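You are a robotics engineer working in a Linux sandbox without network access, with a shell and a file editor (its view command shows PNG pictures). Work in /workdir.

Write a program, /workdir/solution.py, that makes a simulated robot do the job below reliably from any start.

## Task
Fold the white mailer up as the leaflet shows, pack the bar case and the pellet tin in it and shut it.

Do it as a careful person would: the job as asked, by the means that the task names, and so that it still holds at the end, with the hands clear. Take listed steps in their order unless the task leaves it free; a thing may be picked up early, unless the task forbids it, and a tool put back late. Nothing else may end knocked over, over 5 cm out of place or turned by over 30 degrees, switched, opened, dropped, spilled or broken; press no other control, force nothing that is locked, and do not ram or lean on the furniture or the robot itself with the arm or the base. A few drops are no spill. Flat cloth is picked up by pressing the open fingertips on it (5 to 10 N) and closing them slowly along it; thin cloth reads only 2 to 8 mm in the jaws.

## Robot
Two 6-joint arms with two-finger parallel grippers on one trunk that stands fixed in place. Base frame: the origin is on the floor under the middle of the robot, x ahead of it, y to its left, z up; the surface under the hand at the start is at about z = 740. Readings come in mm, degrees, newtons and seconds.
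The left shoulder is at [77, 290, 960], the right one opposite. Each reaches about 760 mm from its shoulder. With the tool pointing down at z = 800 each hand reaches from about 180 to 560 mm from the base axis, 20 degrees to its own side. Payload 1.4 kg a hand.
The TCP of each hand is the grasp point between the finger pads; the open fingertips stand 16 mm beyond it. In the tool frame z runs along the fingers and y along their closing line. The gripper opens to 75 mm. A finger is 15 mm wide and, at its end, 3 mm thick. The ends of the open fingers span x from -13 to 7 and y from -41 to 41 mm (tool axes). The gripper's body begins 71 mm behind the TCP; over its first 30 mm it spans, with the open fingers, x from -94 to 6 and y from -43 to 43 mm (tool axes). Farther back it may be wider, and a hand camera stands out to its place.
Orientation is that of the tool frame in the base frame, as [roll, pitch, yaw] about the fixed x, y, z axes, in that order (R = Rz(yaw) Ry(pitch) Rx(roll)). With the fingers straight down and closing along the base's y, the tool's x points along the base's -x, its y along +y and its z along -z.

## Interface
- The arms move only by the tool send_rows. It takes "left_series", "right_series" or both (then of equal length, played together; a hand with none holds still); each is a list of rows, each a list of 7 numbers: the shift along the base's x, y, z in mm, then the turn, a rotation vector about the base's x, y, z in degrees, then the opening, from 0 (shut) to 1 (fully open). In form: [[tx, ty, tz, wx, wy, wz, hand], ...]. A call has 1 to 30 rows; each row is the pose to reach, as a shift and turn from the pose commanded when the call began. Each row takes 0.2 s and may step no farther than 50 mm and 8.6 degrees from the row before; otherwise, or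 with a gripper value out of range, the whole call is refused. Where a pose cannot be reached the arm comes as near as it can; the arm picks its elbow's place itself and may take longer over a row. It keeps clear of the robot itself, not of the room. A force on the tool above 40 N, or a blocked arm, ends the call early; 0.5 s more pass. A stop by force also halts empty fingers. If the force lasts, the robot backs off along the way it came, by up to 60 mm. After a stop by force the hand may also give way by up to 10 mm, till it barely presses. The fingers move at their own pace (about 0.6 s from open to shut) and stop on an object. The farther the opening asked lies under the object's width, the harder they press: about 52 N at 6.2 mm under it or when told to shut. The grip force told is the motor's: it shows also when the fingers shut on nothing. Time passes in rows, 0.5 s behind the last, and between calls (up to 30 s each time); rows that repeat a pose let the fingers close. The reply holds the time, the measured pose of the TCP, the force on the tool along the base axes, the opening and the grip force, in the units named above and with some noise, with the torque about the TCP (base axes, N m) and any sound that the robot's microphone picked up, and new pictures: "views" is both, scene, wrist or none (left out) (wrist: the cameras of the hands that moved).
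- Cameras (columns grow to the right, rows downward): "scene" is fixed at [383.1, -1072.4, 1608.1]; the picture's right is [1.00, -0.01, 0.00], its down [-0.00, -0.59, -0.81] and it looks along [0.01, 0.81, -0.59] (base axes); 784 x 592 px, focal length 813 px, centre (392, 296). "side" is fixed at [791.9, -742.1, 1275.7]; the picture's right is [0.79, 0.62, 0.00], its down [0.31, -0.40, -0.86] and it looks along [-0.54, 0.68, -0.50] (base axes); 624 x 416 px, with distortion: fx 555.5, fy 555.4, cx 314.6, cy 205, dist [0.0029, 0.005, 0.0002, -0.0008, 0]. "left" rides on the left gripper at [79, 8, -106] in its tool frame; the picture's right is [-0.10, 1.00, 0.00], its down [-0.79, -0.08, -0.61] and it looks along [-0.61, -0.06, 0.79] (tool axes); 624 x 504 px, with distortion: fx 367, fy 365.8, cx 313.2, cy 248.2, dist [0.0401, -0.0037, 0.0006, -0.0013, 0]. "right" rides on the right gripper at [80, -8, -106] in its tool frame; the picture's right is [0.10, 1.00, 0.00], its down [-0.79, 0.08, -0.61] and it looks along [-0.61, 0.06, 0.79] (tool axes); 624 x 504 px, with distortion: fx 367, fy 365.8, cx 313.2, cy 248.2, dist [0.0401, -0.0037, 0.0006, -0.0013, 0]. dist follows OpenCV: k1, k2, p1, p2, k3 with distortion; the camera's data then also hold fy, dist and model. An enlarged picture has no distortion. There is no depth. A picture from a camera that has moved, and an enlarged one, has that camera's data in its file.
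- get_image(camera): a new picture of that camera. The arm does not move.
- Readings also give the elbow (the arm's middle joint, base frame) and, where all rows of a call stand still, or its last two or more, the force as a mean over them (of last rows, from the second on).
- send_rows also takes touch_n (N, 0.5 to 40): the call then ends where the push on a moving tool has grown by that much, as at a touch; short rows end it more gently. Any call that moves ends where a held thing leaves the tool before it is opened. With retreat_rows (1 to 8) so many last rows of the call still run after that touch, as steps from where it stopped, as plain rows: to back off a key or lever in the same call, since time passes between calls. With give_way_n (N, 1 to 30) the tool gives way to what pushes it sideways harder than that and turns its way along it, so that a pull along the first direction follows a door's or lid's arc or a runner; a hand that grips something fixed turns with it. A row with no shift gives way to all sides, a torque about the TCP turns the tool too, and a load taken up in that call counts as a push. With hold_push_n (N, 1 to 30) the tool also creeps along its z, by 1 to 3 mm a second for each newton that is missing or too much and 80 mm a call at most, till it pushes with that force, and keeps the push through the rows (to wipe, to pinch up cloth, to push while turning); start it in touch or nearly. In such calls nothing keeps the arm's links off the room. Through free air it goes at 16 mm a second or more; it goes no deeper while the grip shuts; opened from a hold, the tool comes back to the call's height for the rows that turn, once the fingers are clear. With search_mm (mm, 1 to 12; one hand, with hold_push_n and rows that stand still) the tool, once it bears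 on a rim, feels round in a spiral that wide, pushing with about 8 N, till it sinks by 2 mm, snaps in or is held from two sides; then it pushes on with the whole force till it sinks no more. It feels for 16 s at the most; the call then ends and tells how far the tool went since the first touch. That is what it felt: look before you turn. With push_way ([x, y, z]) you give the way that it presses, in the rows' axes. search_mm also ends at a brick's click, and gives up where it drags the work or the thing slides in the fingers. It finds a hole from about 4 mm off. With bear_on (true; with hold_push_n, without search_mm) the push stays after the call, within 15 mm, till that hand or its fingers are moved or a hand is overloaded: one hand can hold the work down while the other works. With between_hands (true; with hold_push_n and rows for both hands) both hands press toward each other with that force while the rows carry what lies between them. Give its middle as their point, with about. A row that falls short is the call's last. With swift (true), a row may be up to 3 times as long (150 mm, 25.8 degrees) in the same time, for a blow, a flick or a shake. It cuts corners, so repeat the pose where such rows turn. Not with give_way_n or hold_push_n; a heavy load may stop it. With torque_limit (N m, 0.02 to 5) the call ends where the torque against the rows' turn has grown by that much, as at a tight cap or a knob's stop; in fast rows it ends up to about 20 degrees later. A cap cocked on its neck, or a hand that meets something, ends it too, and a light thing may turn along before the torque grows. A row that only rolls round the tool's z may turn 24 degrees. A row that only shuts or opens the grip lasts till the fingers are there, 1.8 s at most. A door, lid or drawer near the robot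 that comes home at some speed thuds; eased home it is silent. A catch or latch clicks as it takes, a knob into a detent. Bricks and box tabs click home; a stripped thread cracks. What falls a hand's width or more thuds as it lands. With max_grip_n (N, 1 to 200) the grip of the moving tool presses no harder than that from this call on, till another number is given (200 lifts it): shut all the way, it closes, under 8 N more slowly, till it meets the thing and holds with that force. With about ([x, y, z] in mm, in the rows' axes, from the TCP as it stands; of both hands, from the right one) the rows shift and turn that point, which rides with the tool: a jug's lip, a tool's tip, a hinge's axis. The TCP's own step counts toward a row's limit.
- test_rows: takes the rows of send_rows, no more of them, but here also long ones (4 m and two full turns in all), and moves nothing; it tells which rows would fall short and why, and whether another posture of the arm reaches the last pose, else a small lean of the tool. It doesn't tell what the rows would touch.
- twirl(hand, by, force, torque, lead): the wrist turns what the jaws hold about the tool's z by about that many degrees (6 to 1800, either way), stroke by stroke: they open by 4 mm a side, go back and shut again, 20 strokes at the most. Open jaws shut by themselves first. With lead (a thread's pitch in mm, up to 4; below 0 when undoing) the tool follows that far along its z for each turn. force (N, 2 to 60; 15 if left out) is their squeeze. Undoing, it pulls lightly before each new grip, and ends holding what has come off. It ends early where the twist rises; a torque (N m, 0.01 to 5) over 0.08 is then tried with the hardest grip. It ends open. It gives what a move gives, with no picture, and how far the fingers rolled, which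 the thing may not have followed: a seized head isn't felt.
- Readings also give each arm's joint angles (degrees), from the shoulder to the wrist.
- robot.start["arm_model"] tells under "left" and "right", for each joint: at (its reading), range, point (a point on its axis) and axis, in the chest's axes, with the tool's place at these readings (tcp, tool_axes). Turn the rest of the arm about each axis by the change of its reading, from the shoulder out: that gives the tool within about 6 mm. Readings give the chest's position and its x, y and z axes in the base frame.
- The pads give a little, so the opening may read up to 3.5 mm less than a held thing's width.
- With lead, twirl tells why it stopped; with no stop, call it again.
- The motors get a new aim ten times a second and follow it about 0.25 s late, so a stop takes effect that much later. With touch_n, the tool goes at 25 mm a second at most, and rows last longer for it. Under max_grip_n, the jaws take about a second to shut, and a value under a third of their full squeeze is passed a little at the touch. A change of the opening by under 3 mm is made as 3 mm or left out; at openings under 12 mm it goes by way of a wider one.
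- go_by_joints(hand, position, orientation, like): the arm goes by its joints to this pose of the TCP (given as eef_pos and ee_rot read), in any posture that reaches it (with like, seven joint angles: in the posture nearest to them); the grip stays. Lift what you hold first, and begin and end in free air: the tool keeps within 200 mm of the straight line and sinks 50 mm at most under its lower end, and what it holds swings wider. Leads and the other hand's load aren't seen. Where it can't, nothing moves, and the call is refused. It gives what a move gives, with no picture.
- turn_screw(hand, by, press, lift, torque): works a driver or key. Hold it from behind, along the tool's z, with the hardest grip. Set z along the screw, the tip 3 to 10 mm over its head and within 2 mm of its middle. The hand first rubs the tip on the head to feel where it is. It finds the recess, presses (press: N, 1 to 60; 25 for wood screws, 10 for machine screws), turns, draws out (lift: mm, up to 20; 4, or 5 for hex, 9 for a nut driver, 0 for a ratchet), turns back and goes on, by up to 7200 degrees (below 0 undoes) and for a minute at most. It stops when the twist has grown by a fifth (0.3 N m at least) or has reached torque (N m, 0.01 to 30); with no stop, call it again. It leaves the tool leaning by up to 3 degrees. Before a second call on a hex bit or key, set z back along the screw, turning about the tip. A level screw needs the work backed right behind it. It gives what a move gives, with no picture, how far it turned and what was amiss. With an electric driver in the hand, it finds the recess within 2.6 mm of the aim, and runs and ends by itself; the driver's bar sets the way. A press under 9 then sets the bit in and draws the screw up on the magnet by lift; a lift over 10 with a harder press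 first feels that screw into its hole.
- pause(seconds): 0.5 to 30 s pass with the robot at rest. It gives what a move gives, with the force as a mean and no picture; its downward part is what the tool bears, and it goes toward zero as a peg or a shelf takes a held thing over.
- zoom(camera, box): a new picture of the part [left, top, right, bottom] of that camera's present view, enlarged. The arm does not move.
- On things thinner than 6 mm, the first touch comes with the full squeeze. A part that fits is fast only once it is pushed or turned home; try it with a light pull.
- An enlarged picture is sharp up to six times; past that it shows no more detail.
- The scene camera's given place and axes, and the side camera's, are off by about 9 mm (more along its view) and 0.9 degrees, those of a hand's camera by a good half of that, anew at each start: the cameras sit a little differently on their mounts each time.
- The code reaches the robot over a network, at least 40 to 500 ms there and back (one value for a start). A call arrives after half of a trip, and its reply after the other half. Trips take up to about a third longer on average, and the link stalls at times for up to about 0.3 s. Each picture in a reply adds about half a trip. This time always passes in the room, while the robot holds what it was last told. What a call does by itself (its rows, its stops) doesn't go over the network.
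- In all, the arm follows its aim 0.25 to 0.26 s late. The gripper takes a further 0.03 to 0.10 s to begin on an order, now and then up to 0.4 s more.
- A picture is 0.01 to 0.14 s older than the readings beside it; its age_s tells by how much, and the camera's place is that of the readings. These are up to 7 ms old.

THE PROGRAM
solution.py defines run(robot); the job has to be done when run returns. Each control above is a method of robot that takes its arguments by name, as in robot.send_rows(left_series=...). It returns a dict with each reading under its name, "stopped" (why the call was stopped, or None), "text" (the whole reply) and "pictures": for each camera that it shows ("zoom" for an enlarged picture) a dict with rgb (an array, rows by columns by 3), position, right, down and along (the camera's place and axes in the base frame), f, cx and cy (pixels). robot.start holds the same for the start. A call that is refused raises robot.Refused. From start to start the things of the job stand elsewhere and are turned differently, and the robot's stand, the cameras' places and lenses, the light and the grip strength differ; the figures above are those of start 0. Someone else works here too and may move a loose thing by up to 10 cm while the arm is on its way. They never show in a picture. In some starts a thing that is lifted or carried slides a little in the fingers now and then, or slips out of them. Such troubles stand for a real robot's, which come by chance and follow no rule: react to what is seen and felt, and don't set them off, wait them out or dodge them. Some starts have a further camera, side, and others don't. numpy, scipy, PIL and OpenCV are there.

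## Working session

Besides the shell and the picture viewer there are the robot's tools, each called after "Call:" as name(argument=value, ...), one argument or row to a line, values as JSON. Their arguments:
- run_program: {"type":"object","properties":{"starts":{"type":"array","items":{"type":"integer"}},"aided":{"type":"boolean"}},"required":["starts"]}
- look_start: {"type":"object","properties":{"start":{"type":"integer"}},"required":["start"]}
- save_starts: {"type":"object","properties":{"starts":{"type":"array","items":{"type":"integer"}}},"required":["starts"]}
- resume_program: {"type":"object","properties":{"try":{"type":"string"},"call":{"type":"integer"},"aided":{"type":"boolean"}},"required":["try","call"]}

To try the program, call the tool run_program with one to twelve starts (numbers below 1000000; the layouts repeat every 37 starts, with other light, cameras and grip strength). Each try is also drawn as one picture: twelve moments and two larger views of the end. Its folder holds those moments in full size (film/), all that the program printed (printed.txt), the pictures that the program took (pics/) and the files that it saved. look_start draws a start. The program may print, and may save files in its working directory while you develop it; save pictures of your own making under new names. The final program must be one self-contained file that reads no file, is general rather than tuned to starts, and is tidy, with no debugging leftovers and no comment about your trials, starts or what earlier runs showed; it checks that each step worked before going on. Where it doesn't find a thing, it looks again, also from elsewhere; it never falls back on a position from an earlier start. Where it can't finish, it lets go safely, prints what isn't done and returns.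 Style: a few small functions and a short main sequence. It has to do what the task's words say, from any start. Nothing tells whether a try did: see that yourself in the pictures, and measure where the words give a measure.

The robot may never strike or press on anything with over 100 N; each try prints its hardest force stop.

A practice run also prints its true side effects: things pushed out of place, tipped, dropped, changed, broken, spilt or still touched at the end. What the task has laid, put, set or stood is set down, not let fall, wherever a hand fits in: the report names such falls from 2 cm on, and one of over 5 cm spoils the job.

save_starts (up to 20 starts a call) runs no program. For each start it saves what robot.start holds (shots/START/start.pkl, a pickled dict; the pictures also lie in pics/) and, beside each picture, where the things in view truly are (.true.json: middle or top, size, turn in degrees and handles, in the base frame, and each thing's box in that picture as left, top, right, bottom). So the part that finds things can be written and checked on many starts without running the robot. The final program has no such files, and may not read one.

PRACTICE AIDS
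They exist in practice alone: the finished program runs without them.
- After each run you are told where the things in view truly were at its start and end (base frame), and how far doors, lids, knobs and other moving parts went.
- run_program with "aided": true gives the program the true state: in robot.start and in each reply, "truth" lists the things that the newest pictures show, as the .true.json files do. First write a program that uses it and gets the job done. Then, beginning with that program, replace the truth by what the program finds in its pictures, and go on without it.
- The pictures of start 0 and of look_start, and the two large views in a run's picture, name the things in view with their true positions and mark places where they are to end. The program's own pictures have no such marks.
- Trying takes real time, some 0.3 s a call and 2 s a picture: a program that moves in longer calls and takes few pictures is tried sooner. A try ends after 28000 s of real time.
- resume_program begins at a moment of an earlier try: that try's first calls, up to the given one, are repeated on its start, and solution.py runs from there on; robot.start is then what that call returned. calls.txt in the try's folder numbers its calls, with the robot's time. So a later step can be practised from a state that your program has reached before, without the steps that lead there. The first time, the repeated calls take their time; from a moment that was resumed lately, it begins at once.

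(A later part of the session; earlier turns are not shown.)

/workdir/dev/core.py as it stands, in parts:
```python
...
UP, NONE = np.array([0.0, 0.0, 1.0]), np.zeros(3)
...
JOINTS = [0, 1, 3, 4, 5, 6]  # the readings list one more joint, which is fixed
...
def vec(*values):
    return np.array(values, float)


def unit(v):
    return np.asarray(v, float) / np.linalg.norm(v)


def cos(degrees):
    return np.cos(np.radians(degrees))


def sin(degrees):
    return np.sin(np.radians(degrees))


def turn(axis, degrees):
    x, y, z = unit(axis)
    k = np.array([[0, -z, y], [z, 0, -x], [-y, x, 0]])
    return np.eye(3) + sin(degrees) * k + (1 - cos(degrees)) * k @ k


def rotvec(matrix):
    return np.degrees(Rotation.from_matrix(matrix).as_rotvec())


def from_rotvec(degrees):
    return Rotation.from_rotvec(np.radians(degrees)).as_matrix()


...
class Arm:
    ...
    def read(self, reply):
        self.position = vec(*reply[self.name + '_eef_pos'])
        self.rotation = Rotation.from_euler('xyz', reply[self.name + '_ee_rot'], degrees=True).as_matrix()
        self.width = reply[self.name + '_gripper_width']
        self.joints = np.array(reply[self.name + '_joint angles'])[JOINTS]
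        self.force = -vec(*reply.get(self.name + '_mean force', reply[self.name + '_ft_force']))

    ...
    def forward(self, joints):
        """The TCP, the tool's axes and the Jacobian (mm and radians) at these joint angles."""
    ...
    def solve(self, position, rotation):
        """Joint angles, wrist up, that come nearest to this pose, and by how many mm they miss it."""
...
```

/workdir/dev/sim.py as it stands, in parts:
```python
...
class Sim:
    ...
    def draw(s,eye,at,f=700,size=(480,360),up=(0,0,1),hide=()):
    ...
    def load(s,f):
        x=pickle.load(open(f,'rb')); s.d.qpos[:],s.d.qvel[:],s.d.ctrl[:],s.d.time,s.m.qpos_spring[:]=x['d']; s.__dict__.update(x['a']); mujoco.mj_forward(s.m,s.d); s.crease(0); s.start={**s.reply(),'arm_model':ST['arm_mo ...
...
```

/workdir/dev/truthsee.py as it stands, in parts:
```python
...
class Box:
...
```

```bash
cd /workdir/runs/018_start11; ls pics | head -8; ls pics | wc -l; cat pics/002_right.json 2>/dev/null | head -c 700; python3 - <<'E'
import pickle,numpy as np,glob,cv2
L=pickle.load(open('log.pkl','rb'))
for n,k,r,t in L[:5]: print(n,[x for x in r if not x.startswith(('left','right'))],{c:list(p) for c,p in r.get('pictures',{}).items()} if n!='start' else '')
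F=sorted(glob.glob('pics/*right.png'))
ims=[cv2.resize(cv2.imread(f),None,fx=.62,fy=.62,interpolation=cv2.INTER_AREA) for f in [F[i] for i in (1,2,3,4,5,8,9,10,11,13,15,19)]]
cv2.imwrite('/tmp/a.png',np.vstack([np.hstack(ims[i:i+4]) for i in range(0,12,4)]))
E
```

```text
000_left.json
000_left.png
000_right.json
000_right.png
000_scene.json
000_scene.png
000_side.json
000_side.png
100
start ['stopped', 'text', 'clock', 'chest position', 'chest axes', 'truth', 'pictures', 'arm_model'] 
send_rows ['stopped', 'text', 'clock', 'chest position', 'chest axes', 'truth', 'pictures'] {}
send_rows ['stopped', 'text', 'clock', 'chest position', 'chest axes', 'truth', 'pictures'] {}
get_image ['stopped', 'text', 'taken', 'truth', 'pictures'] {'right': ['position', 'right', 'down', 'along', 'f', 'cx', 'cy', 'fy', 'dist', 'model', 'age_s']}
send_rows ['stopped', 'text', 'clock', 'chest position', 'chest axes', 'truth', 'pictures'] {}
```

View /tmp/a.png

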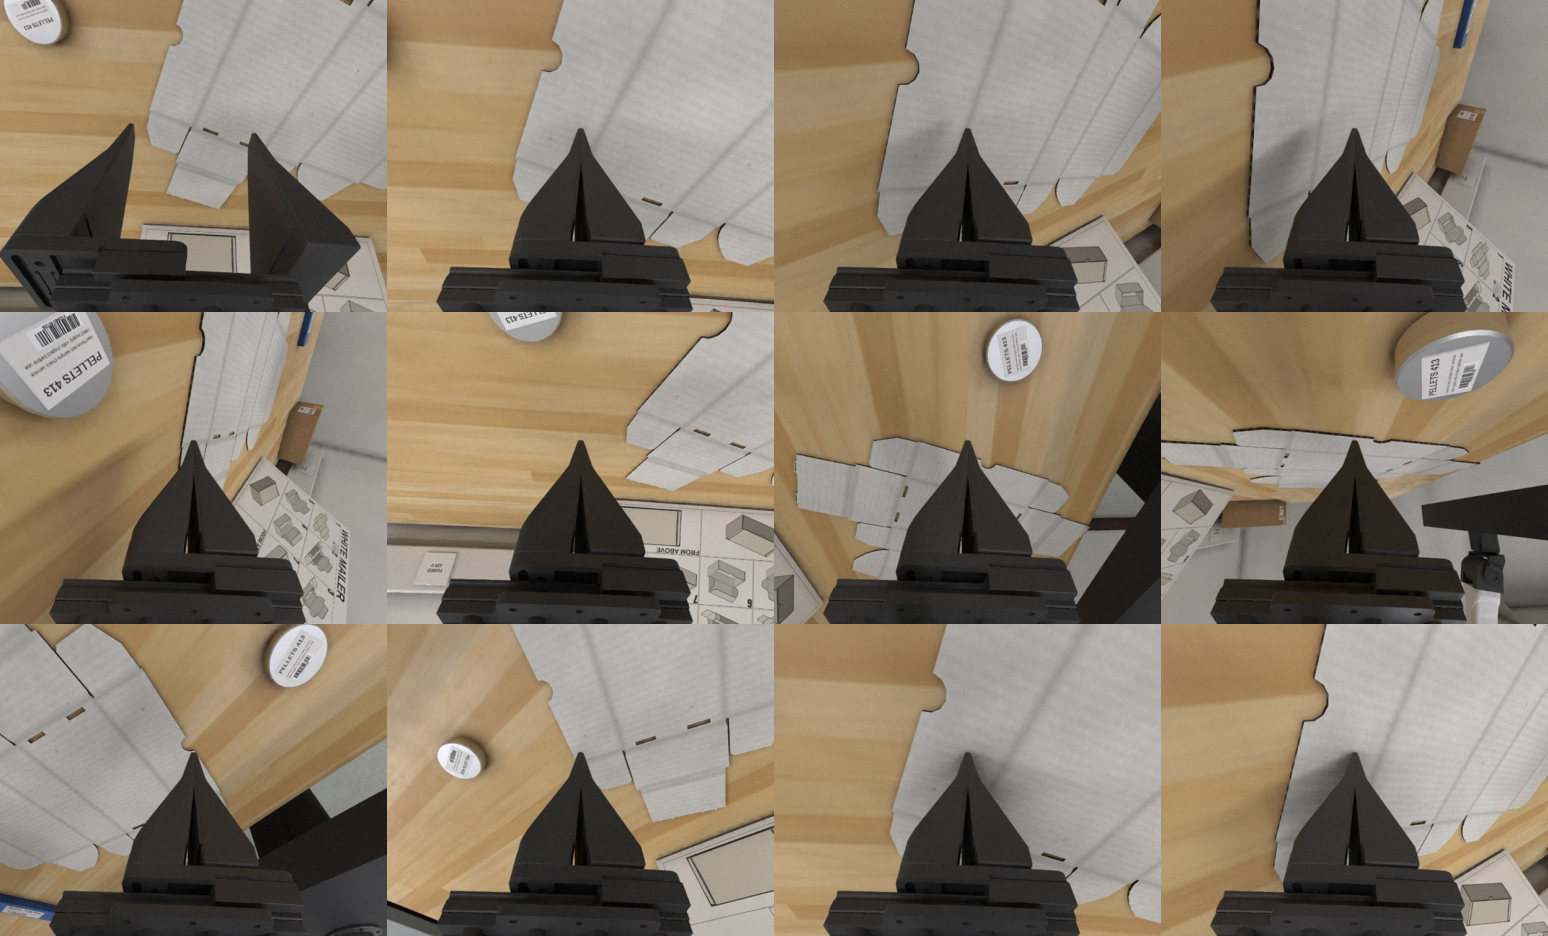

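```bash
cd /workdir/dev; cat > model.py <<'E'


# ---------------------------------------------------------------- the mailer

def mirrored(points, x=1, y=1):
    return [(px * x, py * y) for px, py in points]


def both_halves(points, x=1, y=1):
    return points + mirrored(points, x, y)[::-1]


def panel_table():
    """Name: parent, a point of the crease, the way out from it, outline. Flat blank, mm, x to the right, y to the lid."""
    notch = [(11 * cos(a), 11 * sin(a) - 115) for a in (0, 35, 70)]
    tuck = [(57.5 + 25 * cos(a), 250 + 25 * sin(a)) for a in (0, 22, 45, 68, 90)]
    ear = [(95, 57.5), (141, 57.5), (145, 61.5), (145, 97.5), (120, 111.5), (95, 113)]
    wing = [(86.8, 118.5), (97, 120.5), (110, 127.5), (122, 138.5), (139, 162.5), (139, 195.5), (86.8, 213.5)]
    inner = [(166.1, 51.5), (225, 48.7), (225, 38.5), (228, 37), (228, 20), (225, 18.5)]
    table = {'base': (None, (0, 0), (1, 0), both_halves([(98.2, -54), (98.2, 54)], x=-1)),
             'front wall': ('base', (0, -54), (0, -1), both_halves([(95, -54), (95, -115)] + notch, x=-1)),
             'back wall': ('base', (0, 54), (0, 1), both_halves([(95, 54), (95, 115)], x=-1)),
             'lid': ('back wall', (0, 115), (0, 1), both_halves([(86.8, 115), (86.8, 219.5)], x=-1)),
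             'tuck flap': ('lid', (0, 219.5), (0, 1), both_halves([(82.5, 219.5)] + tuck, x=-1))}
    for side, s in ('right', 1), ('left', -1):
        for name, parent, y, outline in (
                ('front ear', 'front wall', -85, mirrored(ear, y=-1)), ('back ear', 'back wall', 85, ear),
                ('lid wing', 'lid', 166, wing), ('outer wall', 'base', 0, both_halves([(98.2, 55.5), (159.3, 55.5)], y=-1)),
                ('wall top', side + ' outer wall', 0, both_halves([(159.3, 52), (166.1, 52)], y=-1)),
                ('inner wall', side + ' wall top', 0, both_halves(inner, y=-1))):
            table[f'{side} {name}'] = (parent, (outline[0][0] * s, y), (s, 0), mirrored(outline, x=s))
    return table


PANELS = panel_table()
SLOTS = [mirrored([(89.5, 17), (94, 17), (94, 40), (89.5, 40)], x, y) for x in (1, -1) for y in (1, -1)]
E
cat > flat.py <<'E'
import pickle,glob,json,sys
exec(''.join(open(f).read() for f in('core.py','truthsee.py','model.py')))
from scipy.ndimage import map_coordinates
np.set_printoptions(precision=1,suppress=True,linewidth=200)
def proj(cam,P):
    x,y=P[:,0]/P[:,2],P[:,1]/P[:,2]
    if cam.get('dist') is not None:
        k1,k2,p1,p2,k3=cam['dist']; r2=x*x+y*y; f=1+k1*r2+k2*r2*r2
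        x,y=x*f+2*p1*x*y+p2*(r2+2*x*x),y*f+p1*(r2+2*y*y)+2*p2*x*y
    return np.column_stack([cam['f']*x+cam['cx'],cam.get('fy',cam['f'])*y+cam['cy']])
polys=[np.array(p[3],np.float32) for p in PANELS.values()]
S=[];N=[]
for k,p in enumerate(polys+[np.array(s,np.float32) for s in SLOTS]):
    sg=np.sign(cv2.contourArea(p,True))*(1 if k<len(polys) else -1)
    for a,b in zip(p,np.roll(p,-1,0)):
        n=max(1,int(np.linalg.norm(b-a)/4)); d=unit(b-a); nn=sg*vec(d[1],-d[0])
        for t in (np.arange(n)+.5)/n:
            q=a+t*(b-a)
            if k>=len(polys) or all(cv2.pointPolygonTest(o,tuple(map(float,q+3.5*nn)),False)<0 for o in polys): S.append([*q,3]); N.append([*nn,0])
S=np.array(S);N=np.array(N)
def fit(rgb,cam,box,draw=None):
    R0=np.array([cam['right'],cam['down'],cam['along']]).T; p0=np.array(cam['position'])
    f=cv2.GaussianBlur(rgb.astype(np.float32),(0,0),.8); B=f[...,2]; card=(B/(f[...,0]+1)>.8)&(B>85)
    dark=cv2.morphologyEx((f.max(2)<75).astype(np.uint8),cv2.MORPH_OPEN,np.ones((7,7))); dark=cv2.dilate(dark,np.ones((9,9)))
    W=S@box.axes.T+box.centre; Wn=W+N@box.axes.T*.5
    def cp(x,P): R=from_rotvec(x[3:])@R0; return (P-p0-x[:3])@R
    x=np.zeros(6)
    for reach in 45,45,30,20,12,8,5,4,4:
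        C=cp(x,W); uv=proj(cam,C); n=proj(cam,cp(x,Wn))-uv
        tg=proj(cam,cp(x,W+np.cross(UP,N)@box.axes.T*.5))-uv; tg/=np.linalg.norm(tg,axis=1)[:,None]; n-=tg*(n*tg).sum(1)[:,None]; n/=np.linalg.norm(n,axis=1)[:,None]
        ok=(C[:,2]>20)&(abs(C[:,0]/C[:,2])<1)&(abs(C[:,1]/C[:,2])<.8)
        t=np.arange(-reach,reach+.1,.5); Q=uv[:,None]+t[:,None]*n[:,None]
        at=lambda I,o,c=0:map_coordinates(I.astype(np.float32),(Q+o*n[:,None])[...,::-1].transpose(2,0,1),order=1,cval=c)
        g=(at(B,-1)-at(B,1))*(at(card,-2.5)>.9)*(at(card,2)<.5)*(at(dark,1,1)<.1)*(at(dark,4,1)<.1)*np.exp(-(t/reach)**2)
        j=g.argmax(1); ok&=g.max(1)>6; tgt=Q[np.arange(len(j)),j]
        for it in range(3):
            res=lambda x:((proj(cam,cp(x,W[ok]))-tgt[ok])*n[ok]).sum(1)
            r=res(x); J=np.column_stack([(res(x+e*.01)-r)/.01 for e in np.eye(6)]); sg=max(.7,reach/6); w=1/(1+(r/sg)**2)**2/sg**2
            H=J.T*w@J+np.diag(1/vec(10,10,10,3,3,3)**2); x=x-np.linalg.solve(H,J.T*w@r+x/vec(10,10,10,3,3,3)**2)
    if draw is not None:
        im=rgb[...,::-1].copy()
        for u,o in zip(proj(cam,cp(x,W)),ok): cv2.circle(im,tuple(np.clip(u,-9,999).astype(int)),1,(0,200,0) if o else (0,0,255),-1)
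        draw.append(im)
    return p0+x[:3],from_rotvec(x[3:])@R0,x,(abs(r)<1.5).sum(),np.median(abs(r)),np.linalg.inv(H)
if __name__=='__main__':
    d=sys.argv[1]; L=pickle.load(open(d+'/log.pkl','rb')); m=[t for t in L[0][2]['truth'] if t['name']=='white mailer'][0]; box=Box(*m['centre'][:2],m['yaw'])
    F=sorted(f for f in glob.glob(d+'/pics/*.png') if '000_' not in f); k=0; out=[]; ims=[]
    for n,kw,r,t in L[1:]:
        if 'left_eef_pos' in r: last=r
        if n=='get_image' and kw['camera']!='scene':
            h=kw['camera']; cam=r['pictures'][h]; rgb=cv2.imread(F[k])[...,::-1]; k+=1
            p,R,x,cnt,med,cov=fit(rgb,cam,box,ims)
            Rt=Rotation.from_euler('xyz',last[h+'_ee_rot'],degrees=True).as_matrix(); tip=last[h+'_eef_pos']+16*Rt[:,2]
            e=p+from_rotvec(x[3:])@(tip-cam['position'])-tip
            out.append(dict(h=h,q=np.array(last[h+'_joint angles'])[JOINTS],tip=tip,R=Rt,e=e,w=x[3:],cnt=cnt,F=last[h+'_ft_force'],T=last[h+'_torque'],cov=cov,cam=cam,x=x))
            print(h[0],np.round(out[-1]['q']).astype(int),'tip err',e,'rot',x[3:],cnt,f'{med:.2f} sd{np.sqrt(cov[3:,3:].trace()):.1f}','F',np.round(last[h+'_ft_force']).astype(int))
    pickle.dump(out,open('/tmp/err_'+d[-2:]+'.pkl','wb')); pickle.dump(ims,open('/tmp/ims.pkl','wb'))
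E
python3 flat.py ../runs/018_start11
```

```text
r [36 49 52 79 90 37] tip err [-1.2 -8.8  0.6] rot [-1.4  4.  -3.1] 174 0.03 sd0.2 F [-2 -2 -1]
r [37 53 69 58 90 36] tip err [ -1.2 -10.4   1.1] rot [-1.7  3.7 -3. ] 112 0.02 sd0.3 F [1 1 1]
r [27 43 96 28 64 30] tip err [ -1.5 -11.    1.5] rot [-1.   5.6 -2.2] 171 0.01 sd0.1 F [1 1 0]
r [ 19  46 109  -2  37  32] tip err [  1.  -10.7   2.5] rot [-0.4  6.4 -0.9] 173 0.00 sd0.1 F [-2  0  1]
r [  1  46 106  27  32   2] tip err [ 3.5 -5.2  8.2] rot [ 1.2  5.9 -1.6] 191 0.01 sd0.1 F [-1  1  2]
r [ 10  31 101  43  60  12] tip err [-0.8 -4.9  4.8] rot [ 0.6  5.4 -2.6] 218 0.01 sd0.1 F [1 0 0]
r [ 32  48  68  78 111  34] tip err [-0.4 -8.   2.3] rot [-0.5  3.  -3.7] 109 0.02 sd0.3 F [-1 -2  0]
r [ 29  15 117  26 102  26] tip err [-5.  -7.6 -4.5] rot [ 0.2  4.6 -2.1] 162 0.03 sd0.1 F [0 1 0]
r [ 31  29  91  60  90 -58] tip err [ -2.6 -13.3  -0.4] rot [-1.1  3.9 -3.3] 269 0.02 sd0.1 F [-1  0 -1]
r [ 13  28 118  24  52 -73] tip err [-4.3 -9.6 -0.6] rot [-0.2  5.7 -2.1] 299 0.01 sd0.1 F [ 1  0 -1]
r [ 39  30  89  61  90 -90] tip err [ -0.6 -17.   -1.3] rot [-1.9  3.5 -3.5] 178 0.00 sd0.1 F [1 1 1]
r [ 34  41  72  67  90 -11] tip err [ -3.  -10.    1.4] rot [-1.4  4.1 -3.1] 255 0.00 sd0.1 F [-2 -1  0]
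r [34 41 72 67 90 79] tip err [ 0.1 -8.8 -0.1] rot [-1.1  4.  -3.1] 143 0.01 sd0.2 F [1 0 1]
r [36 49 51 80 90 37] tip err [ -0.1 -10.6   0.7] rot [-1.4  4.  -3.4] 172 0.02 sd0.2 F [ 0  0 -1]
r [36 57 72 52 90 37] tip err [ -1.  -12.2   1.8] rot [-1.6  3.9 -3.1] 96 0.01 sd0.2 F [0 0 4]
r [36 57 71 51 90 37] tip err [ -1.1 -11.5   5.4] rot [-1.3  4.  -3.1] 99 0.01 sd0.2 F [ 1  1 18]
r [36 57 71 52 90 36] tip err [ 1.  -8.5  5.8] rot [-0.9  3.3 -3.2] 99 0.04 sd0.2 F [ 0  8 19]
r [37 57 71 51 90 37] tip err [  0.  -15.8   4.2] rot [-1.9  3.9 -3.3] 100 0.02 sd0.2 F [ 0 -5 18]
r [27 47 97 22 64 30] tip err [ -1.4 -10.6   2.8] rot [-0.9  5.5 -2.2] 140 0.01 sd0.1 F [-1 -1  4]
r [27 48 97 22 64 30] tip err [ 0.3 -9.3  6.4] rot [-0.2  5.2 -2.3] 142 0.02 sd0.1 F [ 2  0 19]
r [26 48 98 22 64 29] tip err [ 3.8 -6.1  8.4] rot [ 0.2  4.4 -2.3] 141 0.01 sd0.1 F [-1  8 19]
r [27 48 97 21 64 30] tip err [  1.5 -12.4   5.7] rot [-0.4  5.3 -2.6] 142 0.02 sd0.1 F [ 0 -5 19]
l [34 44 60 76 90 33] tip err [ 7.9 -2.7 -3.2] rot [ 1.7 -1.1  1.7] 179 0.01 sd0.2 F [-3  2  0]
l [34 49 76 54 90 34] tip err [ 6.4 -2.9 -3.1] rot [ 1.7 -1.2  1.5] 146 0.01 sd0.2 F [0 0 1]
l [23 41 99 28 63 26] tip err [ 4.9 -4.8 -3.5] rot [ 2.  -0.1  2. ] 101 0.02 sd0.4 F [0 0 0]
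l [ 14  45 110   3  35  25] tip err [ 4.6 -4.3 -0.9] rot [1.2 1.4 1.7] 51 0.01 sd1.4 F [0 0 1]
l [ -4  48 102  36  33  -8] tip err [ 5.8 -8.2 -0. ] rot [2.1 1.3 0.5] 91 0.01 sd0.3 F [-2  0  1]
l [  5  31 100  46  60   6] tip err [ 5.5 -3.2 -2.5] rot [1.8 0.6 1.6] 173 0.01 sd0.1 F [1 0 0]
l [ 28  44  75  73 111  31] tip err [ 9.  -1.7 -4.8] rot [ 1.5 -2.2  1.3] 152 0.06 sd0.1 F [0 0 0]
l [ 24  13 120  24 100  22] tip err [ 6.6 -2.4  0.4] rot [ 0.7 -0.7  1.8] 203 0.01 sd0.1 F [0 0 2]
l [ 27  26  96  58  90 -62] tip err [-4.3 -2.9 -2.5] rot [ 1.2 -1.1  1.9] 276 0.01 sd0.1 F [ 1 -1  0]
l [  8  28 118  28  51 -79] tip err [-7.  -5.7  0.4] rot [1.6 0.7 1.4] 231 0.01 sd0.1 F [-1  0  1]
l [ 36  27  95  58  90 -94] tip err [-6.9  2.1 -2.6] rot [ 1.1 -1.   1.8] 196 0.02 sd0.1 F [ 0  0 -1]
l [ 31  37  78  64  90 -14] tip err [ 1.  -6.7 -2.9] rot [ 1.4 -1.3  1.6] 179 0.00 sd0.1 F [1 0 0]
l [31 38 78 65 90 75] tip err [ 8.6  2.  -4.5] rot [ 2.  -0.9  1.5] 249 0.01 sd0.1 F [1 0 0]
l [33 43 62 75 90 34] tip err [ 8.4 -2.4 -3.6] rot [ 1.7 -1.2  1.9] 181 0.02 sd0.2 F [-1  1 -1]
l [33 53 79 48 90 34] tip err [ 7.  -1.3 -2.6] rot [ 1.7 -1.   1.5] 92 0.01 sd0.2 F [0 0 4]
l [33 53 79 48 90 34] tip err [ 7.2 -1.9 -0.6] rot [ 1.4 -1.1  1.5] 91 0.02 sd0.2 F [ 2  0 20]
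l [33 54 79 48 91 33] tip err [ 7.5 -5.1  0.6] rot [ 1.  -1.3  1.3] 89 0.01 sd0.2 F [ 0 -5 20]
l [34 53 79 48 90 34] tip err [ 8.4  1.7 -0.9] rot [ 1.9 -1.2  1.6] 89 0.02 sd0.2 F [ 0  6 18]
l [ 23  45 101  21  63  26] tip err [ 6.2 -4.6 -1.2] rot [1.8 0.3 1.5] 88 0.01 sd0.3 F [0 0 5]
l [ 23  46 101  21  64  26] tip err [ 6.5 -6.9  1.5] rot [1.2 0.1 1.7] 89 0.02 sd0.3 F [ 0 -1 21]
l [ 22  46 101  22  64  26] tip err [ 6.9 -9.3  2.5] rot [0.9 0.  1.5] 89 0.02 sd0.3 F [-1 -5 20]
l [ 23  46 101  21  63  26] tip err [ 7.6 -4.3  1.1] rot [1.5 0.1 2.1] 88 0.01 sd0.3 F [ 0  6 20]
```

```bash
cd /workdir/dev; python3 - <<'E'
s=open('flat.py').read()
s=s.replace("tgt=Q[np.arange(len(j)),j]","i=np.arange(len(j)); j=np.clip(j,1,len(t)-2); G=at(B,-1)-at(B,1); a,b,c=G[i,j-1],G[i,j],G[i,j+1]; tgt=Q[i,j]+n*np.clip((a-c)/(2*(a-2*b+c)-1e-6),-1,1)[:,None]*.5")
open('flat.py','w').write(s)
E
python3 flat.py ../runs/018_start11 >/tmp/o11; python3 flat.py ../runs/018_start13 > /tmp/o13; awk '{print}' /tmp/o13 | sed -n '1,5p;23,27p'
cat > errfit.py <<'E'
import pickle,sys
exec(''.join(open(f).read() for f in('core.py',)))
from scipy.optimize import least_squares
np.set_printoptions(precision=2,suppress=True,linewidth=200)
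D=[]
for n in 11,13:
    st=pickle.load(open(f'../shots/{n}/start.pkl','rb')); E=pickle.load(open(f'/tmp/err_{n}.pkl','rb'))
    for h in 'right','left': D.append((Arm(h,st),[e for e in E if e['h']==h]))
def chain(arm,q):
    R,s,P,A=np.eye(3),np.zeros(3),[],[]
    for p,a,g in zip(arm.pivots,arm.axes,q-arm.zero):
        P.append(R@p+s); A.append(R@a); R=R@turn(a,g); s=P[-1]-R@p
    return np.array(P),np.array(A),R@arm.tcp+s,R@arm.tool_axes
def grav(arm,q):
    P,A,p,R=chain(arm,q); M=[(1,1.4,(P[1]+P[2])/2),(2,1.0,(P[2]+P[3])/2),(3,.45,(P[3]+P[4])/2),(4,.4,P[4]),(5,.75,p+R@vec(-35,0,-90))]
    return np.array([sum(A[i]@np.cross(c-P[i],-9.81*m*UP) for k,m,c in M if k>=i) for i in range(6)])/1000
def pred(arm,e,dq,mount,comp,sag,play,base):
    p0,R0,J=arm.forward(e['q']); ext=J.T@np.r_[vec(*e['F'])/1000,e['T']]*(e['load']); g=e['g']
    p,R,_=arm.forward(e['q']+dq+comp*ext+sag*g+play*np.tanh((g+ext)/.15))
    cp=R0.T@(np.array(e['cam']['position'])-(e['tip']-16*e['R'][:,2]))
    return np.r_[p+R@(cp+mount[:3])-p0-R0@cp+base[:3],rotvec(R@from_rotvec(mount[3:])@R0.T)]
for arm,E in D:
    for i,e in enumerate(E): e['g']=grav(arm,e['q']); e['load']=i>=14; e['W']=np.linalg.cholesky(np.linalg.inv(e['cov']+np.diag(vec(.5,.5,.5,.12,.12,.12)**2))).T
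def run(useplay,usebase):
    def res(x,show=False):
        o=[x[:18]/vec(*[3]*18)]
        for k,(arm,E) in enumerate(D):
            y=x[18+15*k:33+15*k]; o.append(y/vec(*[3]*6,5,5,5,.6,.6,.6,*[5 if usebase else .01]*3))
            r=np.array([e['x']-pred(arm,e,y[:6],y[6:12],x[:6],x[6:12],x[12:18]*useplay,y[12:]) for e in E])
            o+=[e['W']@v for e,v in zip(E,r)]
            if show:
                T=np.array([v[:3]+np.cross(np.radians(v[3:]),e['tip']-e['cam']['position']) for e,v in zip(E,r)])
                print(arm.name,'dq',y[:6],'mount',y[6:12],'base',y[12:],'\n   tip rms free',np.sqrt(np.median(T[:14]**2,0))*1.48,'load',np.sqrt(np.mean(T[14:]**2,0)),'rot',np.median(abs(r[:,3:]),0)*1.48)
        return np.concatenate(o)
    s=least_squares(res,np.zeros(78),loss='soft_l1',max_nfev=12); print('cost',s.cost,'comp',s.x[:6],'sag',s.x[6:12],'play',s.x[12:18]); res(s.x,True)
run(0,0); run(1,0)
E
time python3 errfit.py
```

```text
r [42 33 78 68 90 42] tip err [5.5 5.7 0.1] rot [ 0.6 -2.1 -0.6] 213 0.15 sd0.1 F [-1  0  1]
r [42 41 91 48 90 42] tip err [6.2 4.9 0.3] rot [ 0.6 -2.  -0.6] 189 0.22 sd0.1 F [0 1 0]
r [ 32  32 116  16  65  36] tip err [5.7 2.4 1.7] rot [ 0.2 -1.7 -0.8] 195 0.28 sd0.1 F [ 2  1 -2]
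r [ 22  38 129 -18  38  37] tip err [4.4 1.6 2.9] rot [ 0.1 -1.4 -0.9] 106 0.21 sd0.1 F [1 0 1]
r [  1  36 126  16  32   2] tip err [4.7 0.8 0.8] rot [-0.3 -1.2 -0.3] 187 0.17 sd0.1 F [0 0 0]
l [42 32 79 69 90 42] tip err [5.2 2.1 0.2] rot [0.4 0.8 2.7] 242 0.16 sd0.1 F [-2  1  0]
l [43 41 90 49 90 43] tip err [5.1 1.7 0.1] rot [0.5 0.9 2.5] 179 0.15 sd0.1 F [0 0 0]
l [ 32  32 115  16  65  35] tip err [4.3 1.5 0.1] rot [0.7 2.3 2.1] 160 0.21 sd0.1 F [0 0 1]
l [ 22  38 129 -18  39  37] tip err [4.1 1.8 1.2] rot [0.7 3.1 1.3] 107 0.12 sd0.2 F [1 0 0]
l [  2  36 127  13  32   3] tip err [ 6.1 -0.2  2.4] rot [0.  3.1 1.1] 176 0.23 sd0.1 F [-1  1  1]
cost 458.42020243804296 comp [0.1  0.05 0.03 0.45 0.26 0.27] sag [0.   0.07 0.09 0.9  0.1  1.18] play [-0. -0. -0. -0.  0. -0.]
right dq [-1.91  1.23 -3.08  4.77 -1.22  1.77] mount [-1.79  1.5  -3.18 -0.12  0.17 -0.51] base [ 0. -0.  0.] 
   tip rms free [3.26 2.04 2.42] load [1.59 1.24 1.18] rot [0.18 0.58 0.27]
left dq [ 0.53 -1.18  0.3  -0.45  1.75  3.23] mount [-7.2  -2.78  3.84 -0.21 -0.29  1.1 ] base [-0. -0. -0.] 
   tip rms free [1.07 0.96 0.42] load [0.83 1.71 0.42] rot [0.1  0.16 0.22]
right dq [ 0.58 -1.26  0.58 -2.09  1.33  1.07] mount [-3.99  0.6  -1.12 -0.74 -0.18  0.12] base [-0.  0.  0.] 
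   tip rms free [1.19 1.01 0.78] load [1.22 0.86 0.82] rot [0.16 0.17 0.12]
left dq [-0.37 -0.75 -0.42  0.73  0.1   2.13] mount [-6.85 -1.2   0.51  0.2   0.25 -0.18] base [ 0.  0. -0.] 
   tip rms free [0.57 0.96 0.52] load [1.06 0.72 0.38] rot [0.12 0.14 0.17]
cost 743.6349245948131 comp [0.12 0.08 0.02 0.22 0.18 0.39] sag [ 0.    0.08 -0.17  0.84 -0.59 -0.1 ] play [ 0.01 -0.01  0.03  0.27  0.1   0.07]
right dq [-1.92  0.22 -1.    3.39 -1.13  1.45] mount [-0.94  0.75 -0.7   0.45  1.14 -0.04] base [0. 0. 0.] 
   tip rms free [2.03 4.02 1.6 ] load [1.36 1.56 1.15] rot [0.48 0.57 0.31]
left dq [ 0.38  0.39 -0.75 -0.05  1.7   2.27] mount [-0.94 -1.26  0.49 -0.26 -0.2   0.32] base [ 0. -0.  0.] 
   tip rms free [1.71 3.52 2.09] load [0.64 2.34 0.97] rot [0.19 0.16 0.2 ]
right dq [ 0.24 -0.83  0.6  -1.58  1.16  0.6 ] mount [-0.18  0.18  0.13 -0.57 -0.26  0.2 ] base [-0.  0.  0.] 
   tip rms free [2.03 1.44 0.83] load [0.88 0.8  1.11] rot [0.17 0.21 0.15]
left dq [-0.75  0.21 -0.84  1.21  0.08  1.43] mount [-1.41 -0.59  0.16  0.18  0.25 -0.29] base [ 0. -0.  0.] 
   tip rms free [0.93 1.03 1.49] load [1.08 0.64 0.67] rot [0.13 0.13 0.27]
real	1m13.091s
user	1m13.912s
sys	0m0.109s
```

```bash
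cd /workdir/dev; cat > tips.py <<'E'
import pickle
from flat import *
def tips(rgb,cam,guess):
    f=cv2.GaussianBlur(rgb.astype(np.float32),(0,0),.7); out=[]
    for u,v in guess.astype(int):
        w=f[v-30:v+40,u-30:u+30,0]; thr=(np.percentile(w,5)+np.percentile(w,70))/2
        big=cv2.resize(w,None,fx=4,fy=4,interpolation=cv2.INTER_CUBIC)<thr
        n,lab,st,_=cv2.connectedComponentsWithStats(big.astype(np.uint8)); k=1+np.argmax([(lab[-1]==i).sum() for i in range(1,n)])
        ys,xs=np.nonzero(lab==k); top=ys.min(); m=ys<top+14
        out.append([u-30+(xs[m].mean()+.5)/4-.5,v-30+(top+.5)/4-.5])
    return np.array(out)
if __name__=='__main__':
  for h in 'left','right':
    A=[];S_=[];crop=[]
    for n in range(37):
        st=pickle.load(open(f'../shots/{n}/start.pkl','rb')); arm=Arm(h,st); cam=st['pictures'][h]; R0=np.array([cam['right'],cam['down'],cam['along']]).T
        P=np.array([arm.position+arm.rotation@vec(6,s*39,16) for s in(-1,1)]); g=proj(cam,(P-cam['position'])@R0); t=tips(cam['rgb'],cam,g)
        A.append((t-g).ravel()); S_.append(np.r_[st['pictures']['scene']['position'],st['pictures']['scene']['f'],arm.rotation.T@(cam['position']-arm.position),cam['f'],arm.width])
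        if n in(11,13): print(h,n,t-g)
        if n<6:
            u,v=g[0].astype(int); c=cv2.resize(cam['rgb'][v-30:v+40,u-30:u+30,::-1],None,fx=3,fy=3); cv2.circle(c,tuple(((t[0]-(u-30,v-30)+.5)*3).astype(int)),2,(0,0,255),-1); cv2.circle(c,(90,90),2,(0,255,0),-1); crop.append(c)
    A=np.array(A); print(h,'mean',A.mean(0),'median',np.median(A,0),'sd',A.std(0)); print(np.min(S_,0),np.max(S_,0))
  cv2.imwrite('/tmp/a.png',np.hstack(crop))
E
python3 tips.py
```

```text
left 11 [[  4.1  -9.1]
 [ 16.7 -10.1]]
left 13 [[ -3.  -10.7]
 [  3.  -11.2]]
left mean [-2.1 -2.8  3.2 -4. ] median [-2.4 -4.4  2.2 -4.8] sd [10.   7.4 10.5  8.8]
[ -192.2 -1201.2  1320.1   334.2    78.9     7.   -105.7   367.     74.9] [ 857.5  781.9 1830.   813.3   80.2    8.4 -104.9  367.    75.2]
right 11 [[-3.3  1.3]
 [-6.3  0.1]]
right 13 [[ -8.7 -13.8]
 [ -2.1 -14.1]]
right mean [-2.  -1.5 -0.6 -1.7] median [-3.3  1.3 -2.1  0.1] sd [ 8.9 10.1  8.7  9.4]
[ -192.2 -1201.2  1320.1   334.2    77.8    -8.7  -106.2   367.     74.9] [ 857.5  781.9 1830.   813.3   85.6   -7.  -101.8  367.    75.2]
```

View /tmp/a.png

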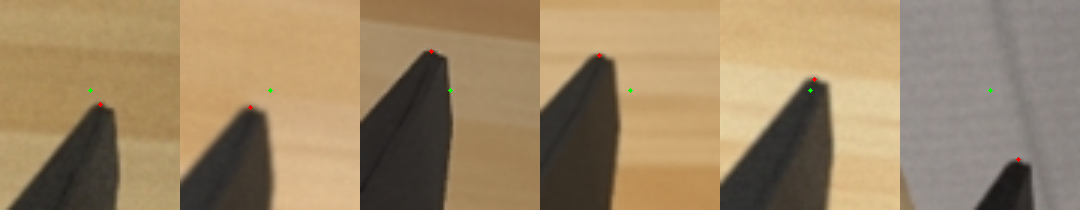

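```bash
cd /workdir; ls; ls dev runs; wc -l dev/*.py
```

```text
__pycache__
dev
pics
runs
shots
solution.py
start0
dev:
base.py
core.py
errfit.py
flat.py
kin.py
logrobot.py
mk.sh
model.py
mont.py
old
rect.py
sim.py
steps.py
t1.py
t2.py
t3.py
t4.py
tips.py
top.py
truthsee.py
x1.py
x2.py

runs:
003_start4
004_start0
005_start29
006_start13
006_start24
006_start29
007_start18
007_start24
007_start29
008_start13
008_start18
008_start24
009_start13
009_start18
009_start24
010_start24
011_start24
012_start24
013_start13
013_start24
013_start31
014_start13
014_start24
014_start31
015_start24
015_start31
016_start31
017_start11
018_start11
018_start13
   81 dev/base.py
  206 dev/core.py
   36 dev/errfit.py
   57 dev/flat.py
   27 dev/kin.py
   22 dev/logrobot.py
   36 dev/model.py
   10 dev/mont.py
   24 dev/rect.py
  217 dev/sim.py
  141 dev/steps.py
    7 dev/t1.py
   17 dev/t2.py
    5 dev/t3.py
   18 dev/t4.py
   23 dev/tips.py
   16 dev/top.py
   49 dev/truthsee.py
    7 dev/x1.py
   35 dev/x2.py
 1034 total
```

```bash
cd /workdir/dev; cat core.py
```

```text
"""Folds a roll-end mailer from its flat blank, packs the bar case and the pellet tin, and shuts it."""
from collections import namedtuple

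import cv2
import numpy as np
from scipy.spatial.transform import Rotation

TABLE = 740.0
UP, NONE = np.array([0.0, 0.0, 1.0]), np.zeros(3)
STIFFNESS = np.array([80, 80, 80, 12, 10, 10.0])  # of the joints, N m per radian
JOINTS = [0, 1, 3, 4, 5, 6]  # the readings list one more joint, which is fixed


class Failed(Exception):
    """A step of the job could not be done."""


# ---------------------------------------------------------------- geometry

def vec(*values):
    return np.array(values, float)


def unit(v):
    return np.asarray(v, float) / np.linalg.norm(v)


def cos(degrees):
    return np.cos(np.radians(degrees))


def sin(degrees):
    return np.sin(np.radians(degrees))


def turn(axis, degrees):
    x, y, z = unit(axis)
    k = np.array([[0, -z, y], [z, 0, -x], [-y, x, 0]])
    return np.eye(3) + sin(degrees) * k + (1 - cos(degrees)) * k @ k


def rotvec(matrix):
    return np.degrees(Rotation.from_matrix(matrix).as_rotvec())


def from_rotvec(degrees):
    return Rotation.from_rotvec(np.radians(degrees)).as_matrix()


def heading(degrees):
    return vec(cos(degrees), sin(degrees), 0)


def tool(camera, lean=None, tilt=0):
    """Fingers down with the camera on the given side, then the wrist leant over by tilt toward lean."""
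    x = unit(camera)
    upright = np.column_stack([x, np.cross(-UP, x), -UP])
    return turn(np.cross(UP, lean), tilt) @ upright if tilt else upright


# ---------------------------------------------------------------- arms

# The end of a finger (+1 or -1 along the tool's y; 0 is midway between them) at point, pushing with force.
Aim = namedtuple('Aim', 'point axes width force finger torque', defaults=(0.0, NONE, 0, NONE))


def fingertip(width, finger):
    return vec(0, finger * (width / 2 + 1), 16)


class Arm:
    def __init__(self, name, start):
        model, chest = start['arm_model'][name], vec(*start['chest position'])
        self.name = name
        self.side = 1 if name == 'left' else -1
        self.zero, self.limits = np.array(model['at'])[JOINTS], np.array(model['range'])[JOINTS]
        self.pivots = np.array(model['point'])[JOINTS] + chest
        self.axes = np.array(model['axis'])[JOINTS]
        self.tcp, self.tool_axes = model['tcp'] + chest, np.array(model['tool_axes']).T
        self.read(start)
        self.command = (self.position, self.rotation, self.width)
        self.aim = Aim(self.tip(), self.rotation, self.width)

    def read(self, reply):
        self.position = vec(*reply[self.name + '_eef_pos'])
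        self.rotation = Rotation.from_euler('xyz', reply[self.name + '_ee_rot'], degrees=True).as_matrix()
        self.width = reply[self.name + '_gripper_width']
        self.joints = np.array(reply[self.name + '_joint angles'])[JOINTS]
        self.force = -vec(*reply.get(self.name + '_mean force', reply[self.name + '_ft_force']))

    def tip(self, finger=0):
        return self.position + self.rotation @ fingertip(self.width, finger)

    def forward(self, joints):
        """The TCP, the tool's axes and the Jacobian (mm and radians) at these joint angles."""
        rotation, shift, pivots, axes = np.eye(3), np.zeros(3), [], []
        for pivot, axis, angle in zip(self.pivots, self.axes, joints - self.zero):
            pivots.append(rotation @ pivot + shift)
            axes.append(rotation @ axis)
            rotation = rotation @ turn(axis, angle)
            shift = pivots[-1] - rotation @ pivot
        position = rotation @ self.tcp + shift
        jacobian = np.vstack([np.cross(axes, position - pivots).T, np.transpose(axes)])
        return position, rotation @ self.tool_axes, jacobian

    def solve(self, position, rotation):
        """Joint angles, wrist up, that come nearest to this pose, and by how many mm they miss it."""
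        reach = position - self.pivots[0]
        joints = vec(-self.side * np.degrees(np.arctan2(reach[1], reach[0])), 35, 105, 50, 90, 0)
        scale = vec(1, 1, 1, 200, 200, 200)
        for _ in range(60):
            at, axes, jacobian = self.forward(joints)
            error = np.r_[position - at, np.radians(rotvec(rotation @ axes.T))] * scale
            if np.linalg.norm(error) < 0.02:
                break
            jacobian = jacobian * scale[:, None]
            step = np.degrees(np.linalg.solve(jacobian.T @ jacobian + 4 * np.eye(6), jacobian.T @ error))
            joints = np.clip(joints + step * min(1, 30 / abs(step).max()), *self.limits.T)
        return joints, np.linalg.norm(error)

    def posture(self, aim):
        """Joint angles to command for this aim: the soft joints must be led past it to give its force."""
        offset = aim.axes @ fingertip(aim.width, aim.finger)
        joints, miss = self.solve(aim.point - offset, aim.axes)
        if miss > 5:
            raise Failed(f'the {self.name} hand cannot reach {np.round(aim.point)}')
        torque = self.forward(joints)[2].T @ np.r_[aim.force, np.cross(offset, aim.force) + aim.torque] / 1000
        return joints + np.degrees(torque / STIFFNESS)

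    def pose(self, aim):
        return (*self.forward(self.posture(aim))[:2], aim.width)


def pose_gap(a, b):
    return np.linalg.norm(b[0] - a[0]), np.linalg.norm(rotvec(b[1] @ a[1].T)), abs(b[2] - a[2])


def between(a, b, share):
    rotation = from_rotvec(share * rotvec(b[1] @ a[1].T)) @ a[1]
    return a[0] + share * (b[0] - a[0]), rotation, a[2] + share * (b[2] - a[2])


class Rig:
    """Both arms, moved through lists of aims."""

    def __init__(self, robot):
        self.robot = robot
        self.left, self.right = Arm('left', robot.start), Arm('right', robot.start)

    def note(self, reply):
        self.left.read(reply)
        self.right.read(reply)
        return reply

    def play(self, poses, hold=0):
        """Sends each arm its list of poses, one a row."""
        count = max(map(len, poses.values())) + hold
        poses = {arm: rows + rows[-1:] * (count - len(rows)) for arm, rows in poses.items()}
        for first in range(0, count, 30):
            series = {arm.name + '_series': [
                [*map(float, p - arm.command[0]), *map(float, rotvec(r @ arm.command[1].T)), float(w / 75)]
                for p, r, w in rows[first:first + 30]] for arm, rows in poses.items()}
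            reply = self.note(self.robot.send_rows(**series))
            for arm, rows in poses.items():
                arm.command = rows[first:first + 30][-1]
                if reply['stopped']:
                    arm.command = (arm.position, arm.rotation, arm.command[2])
            if reply['stopped']:
                raise Failed('a move was stopped: ' + str(reply['stopped']))

    def together(self, aims, step=30, hold=0):
        """Takes each arm along straight lines through its aims, in steps of at most this many mm."""
        rows = {arm: [arm.command] for arm in aims}
        for stage in zip(*aims.values()):
            legs = {arm: (rows[arm][-1], arm.pose(aim)) for arm, aim in zip(aims, stage)}
            count = max(1, *(int(np.ceil(np.divide(pose_gap(*leg), (step, 8, 25)).max())) for leg in legs.values()))
            for (arm, leg), aim in zip(legs.items(), stage):
                rows[arm] += [between(*leg, (i + 1) / count) for i in range(count)]
                arm.aim = aim
        self.play({arm: poses[1:] for arm, poses in rows.items()}, hold)

    def move(self, arm, *aims, step=30, hold=0):
        self.together({arm: aims}, step, hold)

    def swing_rows(self, arm, aim):
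        """Rows through free air that turn every joint evenly, so that none meets its limit on the way."""
        first, last = arm.solve(*arm.command[:2])[0], arm.posture(aim)
        fine = [(*arm.forward(first + s * (last - first))[:2], aim.width) for s in np.linspace(0, 1, 121)]
        floor = min(fine[0][0][2], fine[-1][0][2])
        fine = [(vec(p[0], p[1], max(p[2], floor)), r, w) for p, r, w in fine]
        rows = [arm.command]
        for pose, following in zip(fine, fine[1:]):
            shift, angle, _ = pose_gap(rows[-1], following)
            if shift > 48 or angle > 8.4:
                rows.append(pose)
        arm.aim = aim
        return rows[1:] + fine[-1:]

    def swing(self, *pairs):
        """Takes each (arm, aim) through free air, all at once."""
        self.play({arm: self.swing_rows(arm, aim) for arm, aim in pairs})
        for arm, _ in pairs:
            shift, angle, _ = pose_gap(arm.command, (arm.position, arm.rotation, 0))
            if shift > 15 or angle > 5:
                print('short', arm.name, shift, angle)
                arm.command = (arm.position, arm.rotation, arm.command[2])
```

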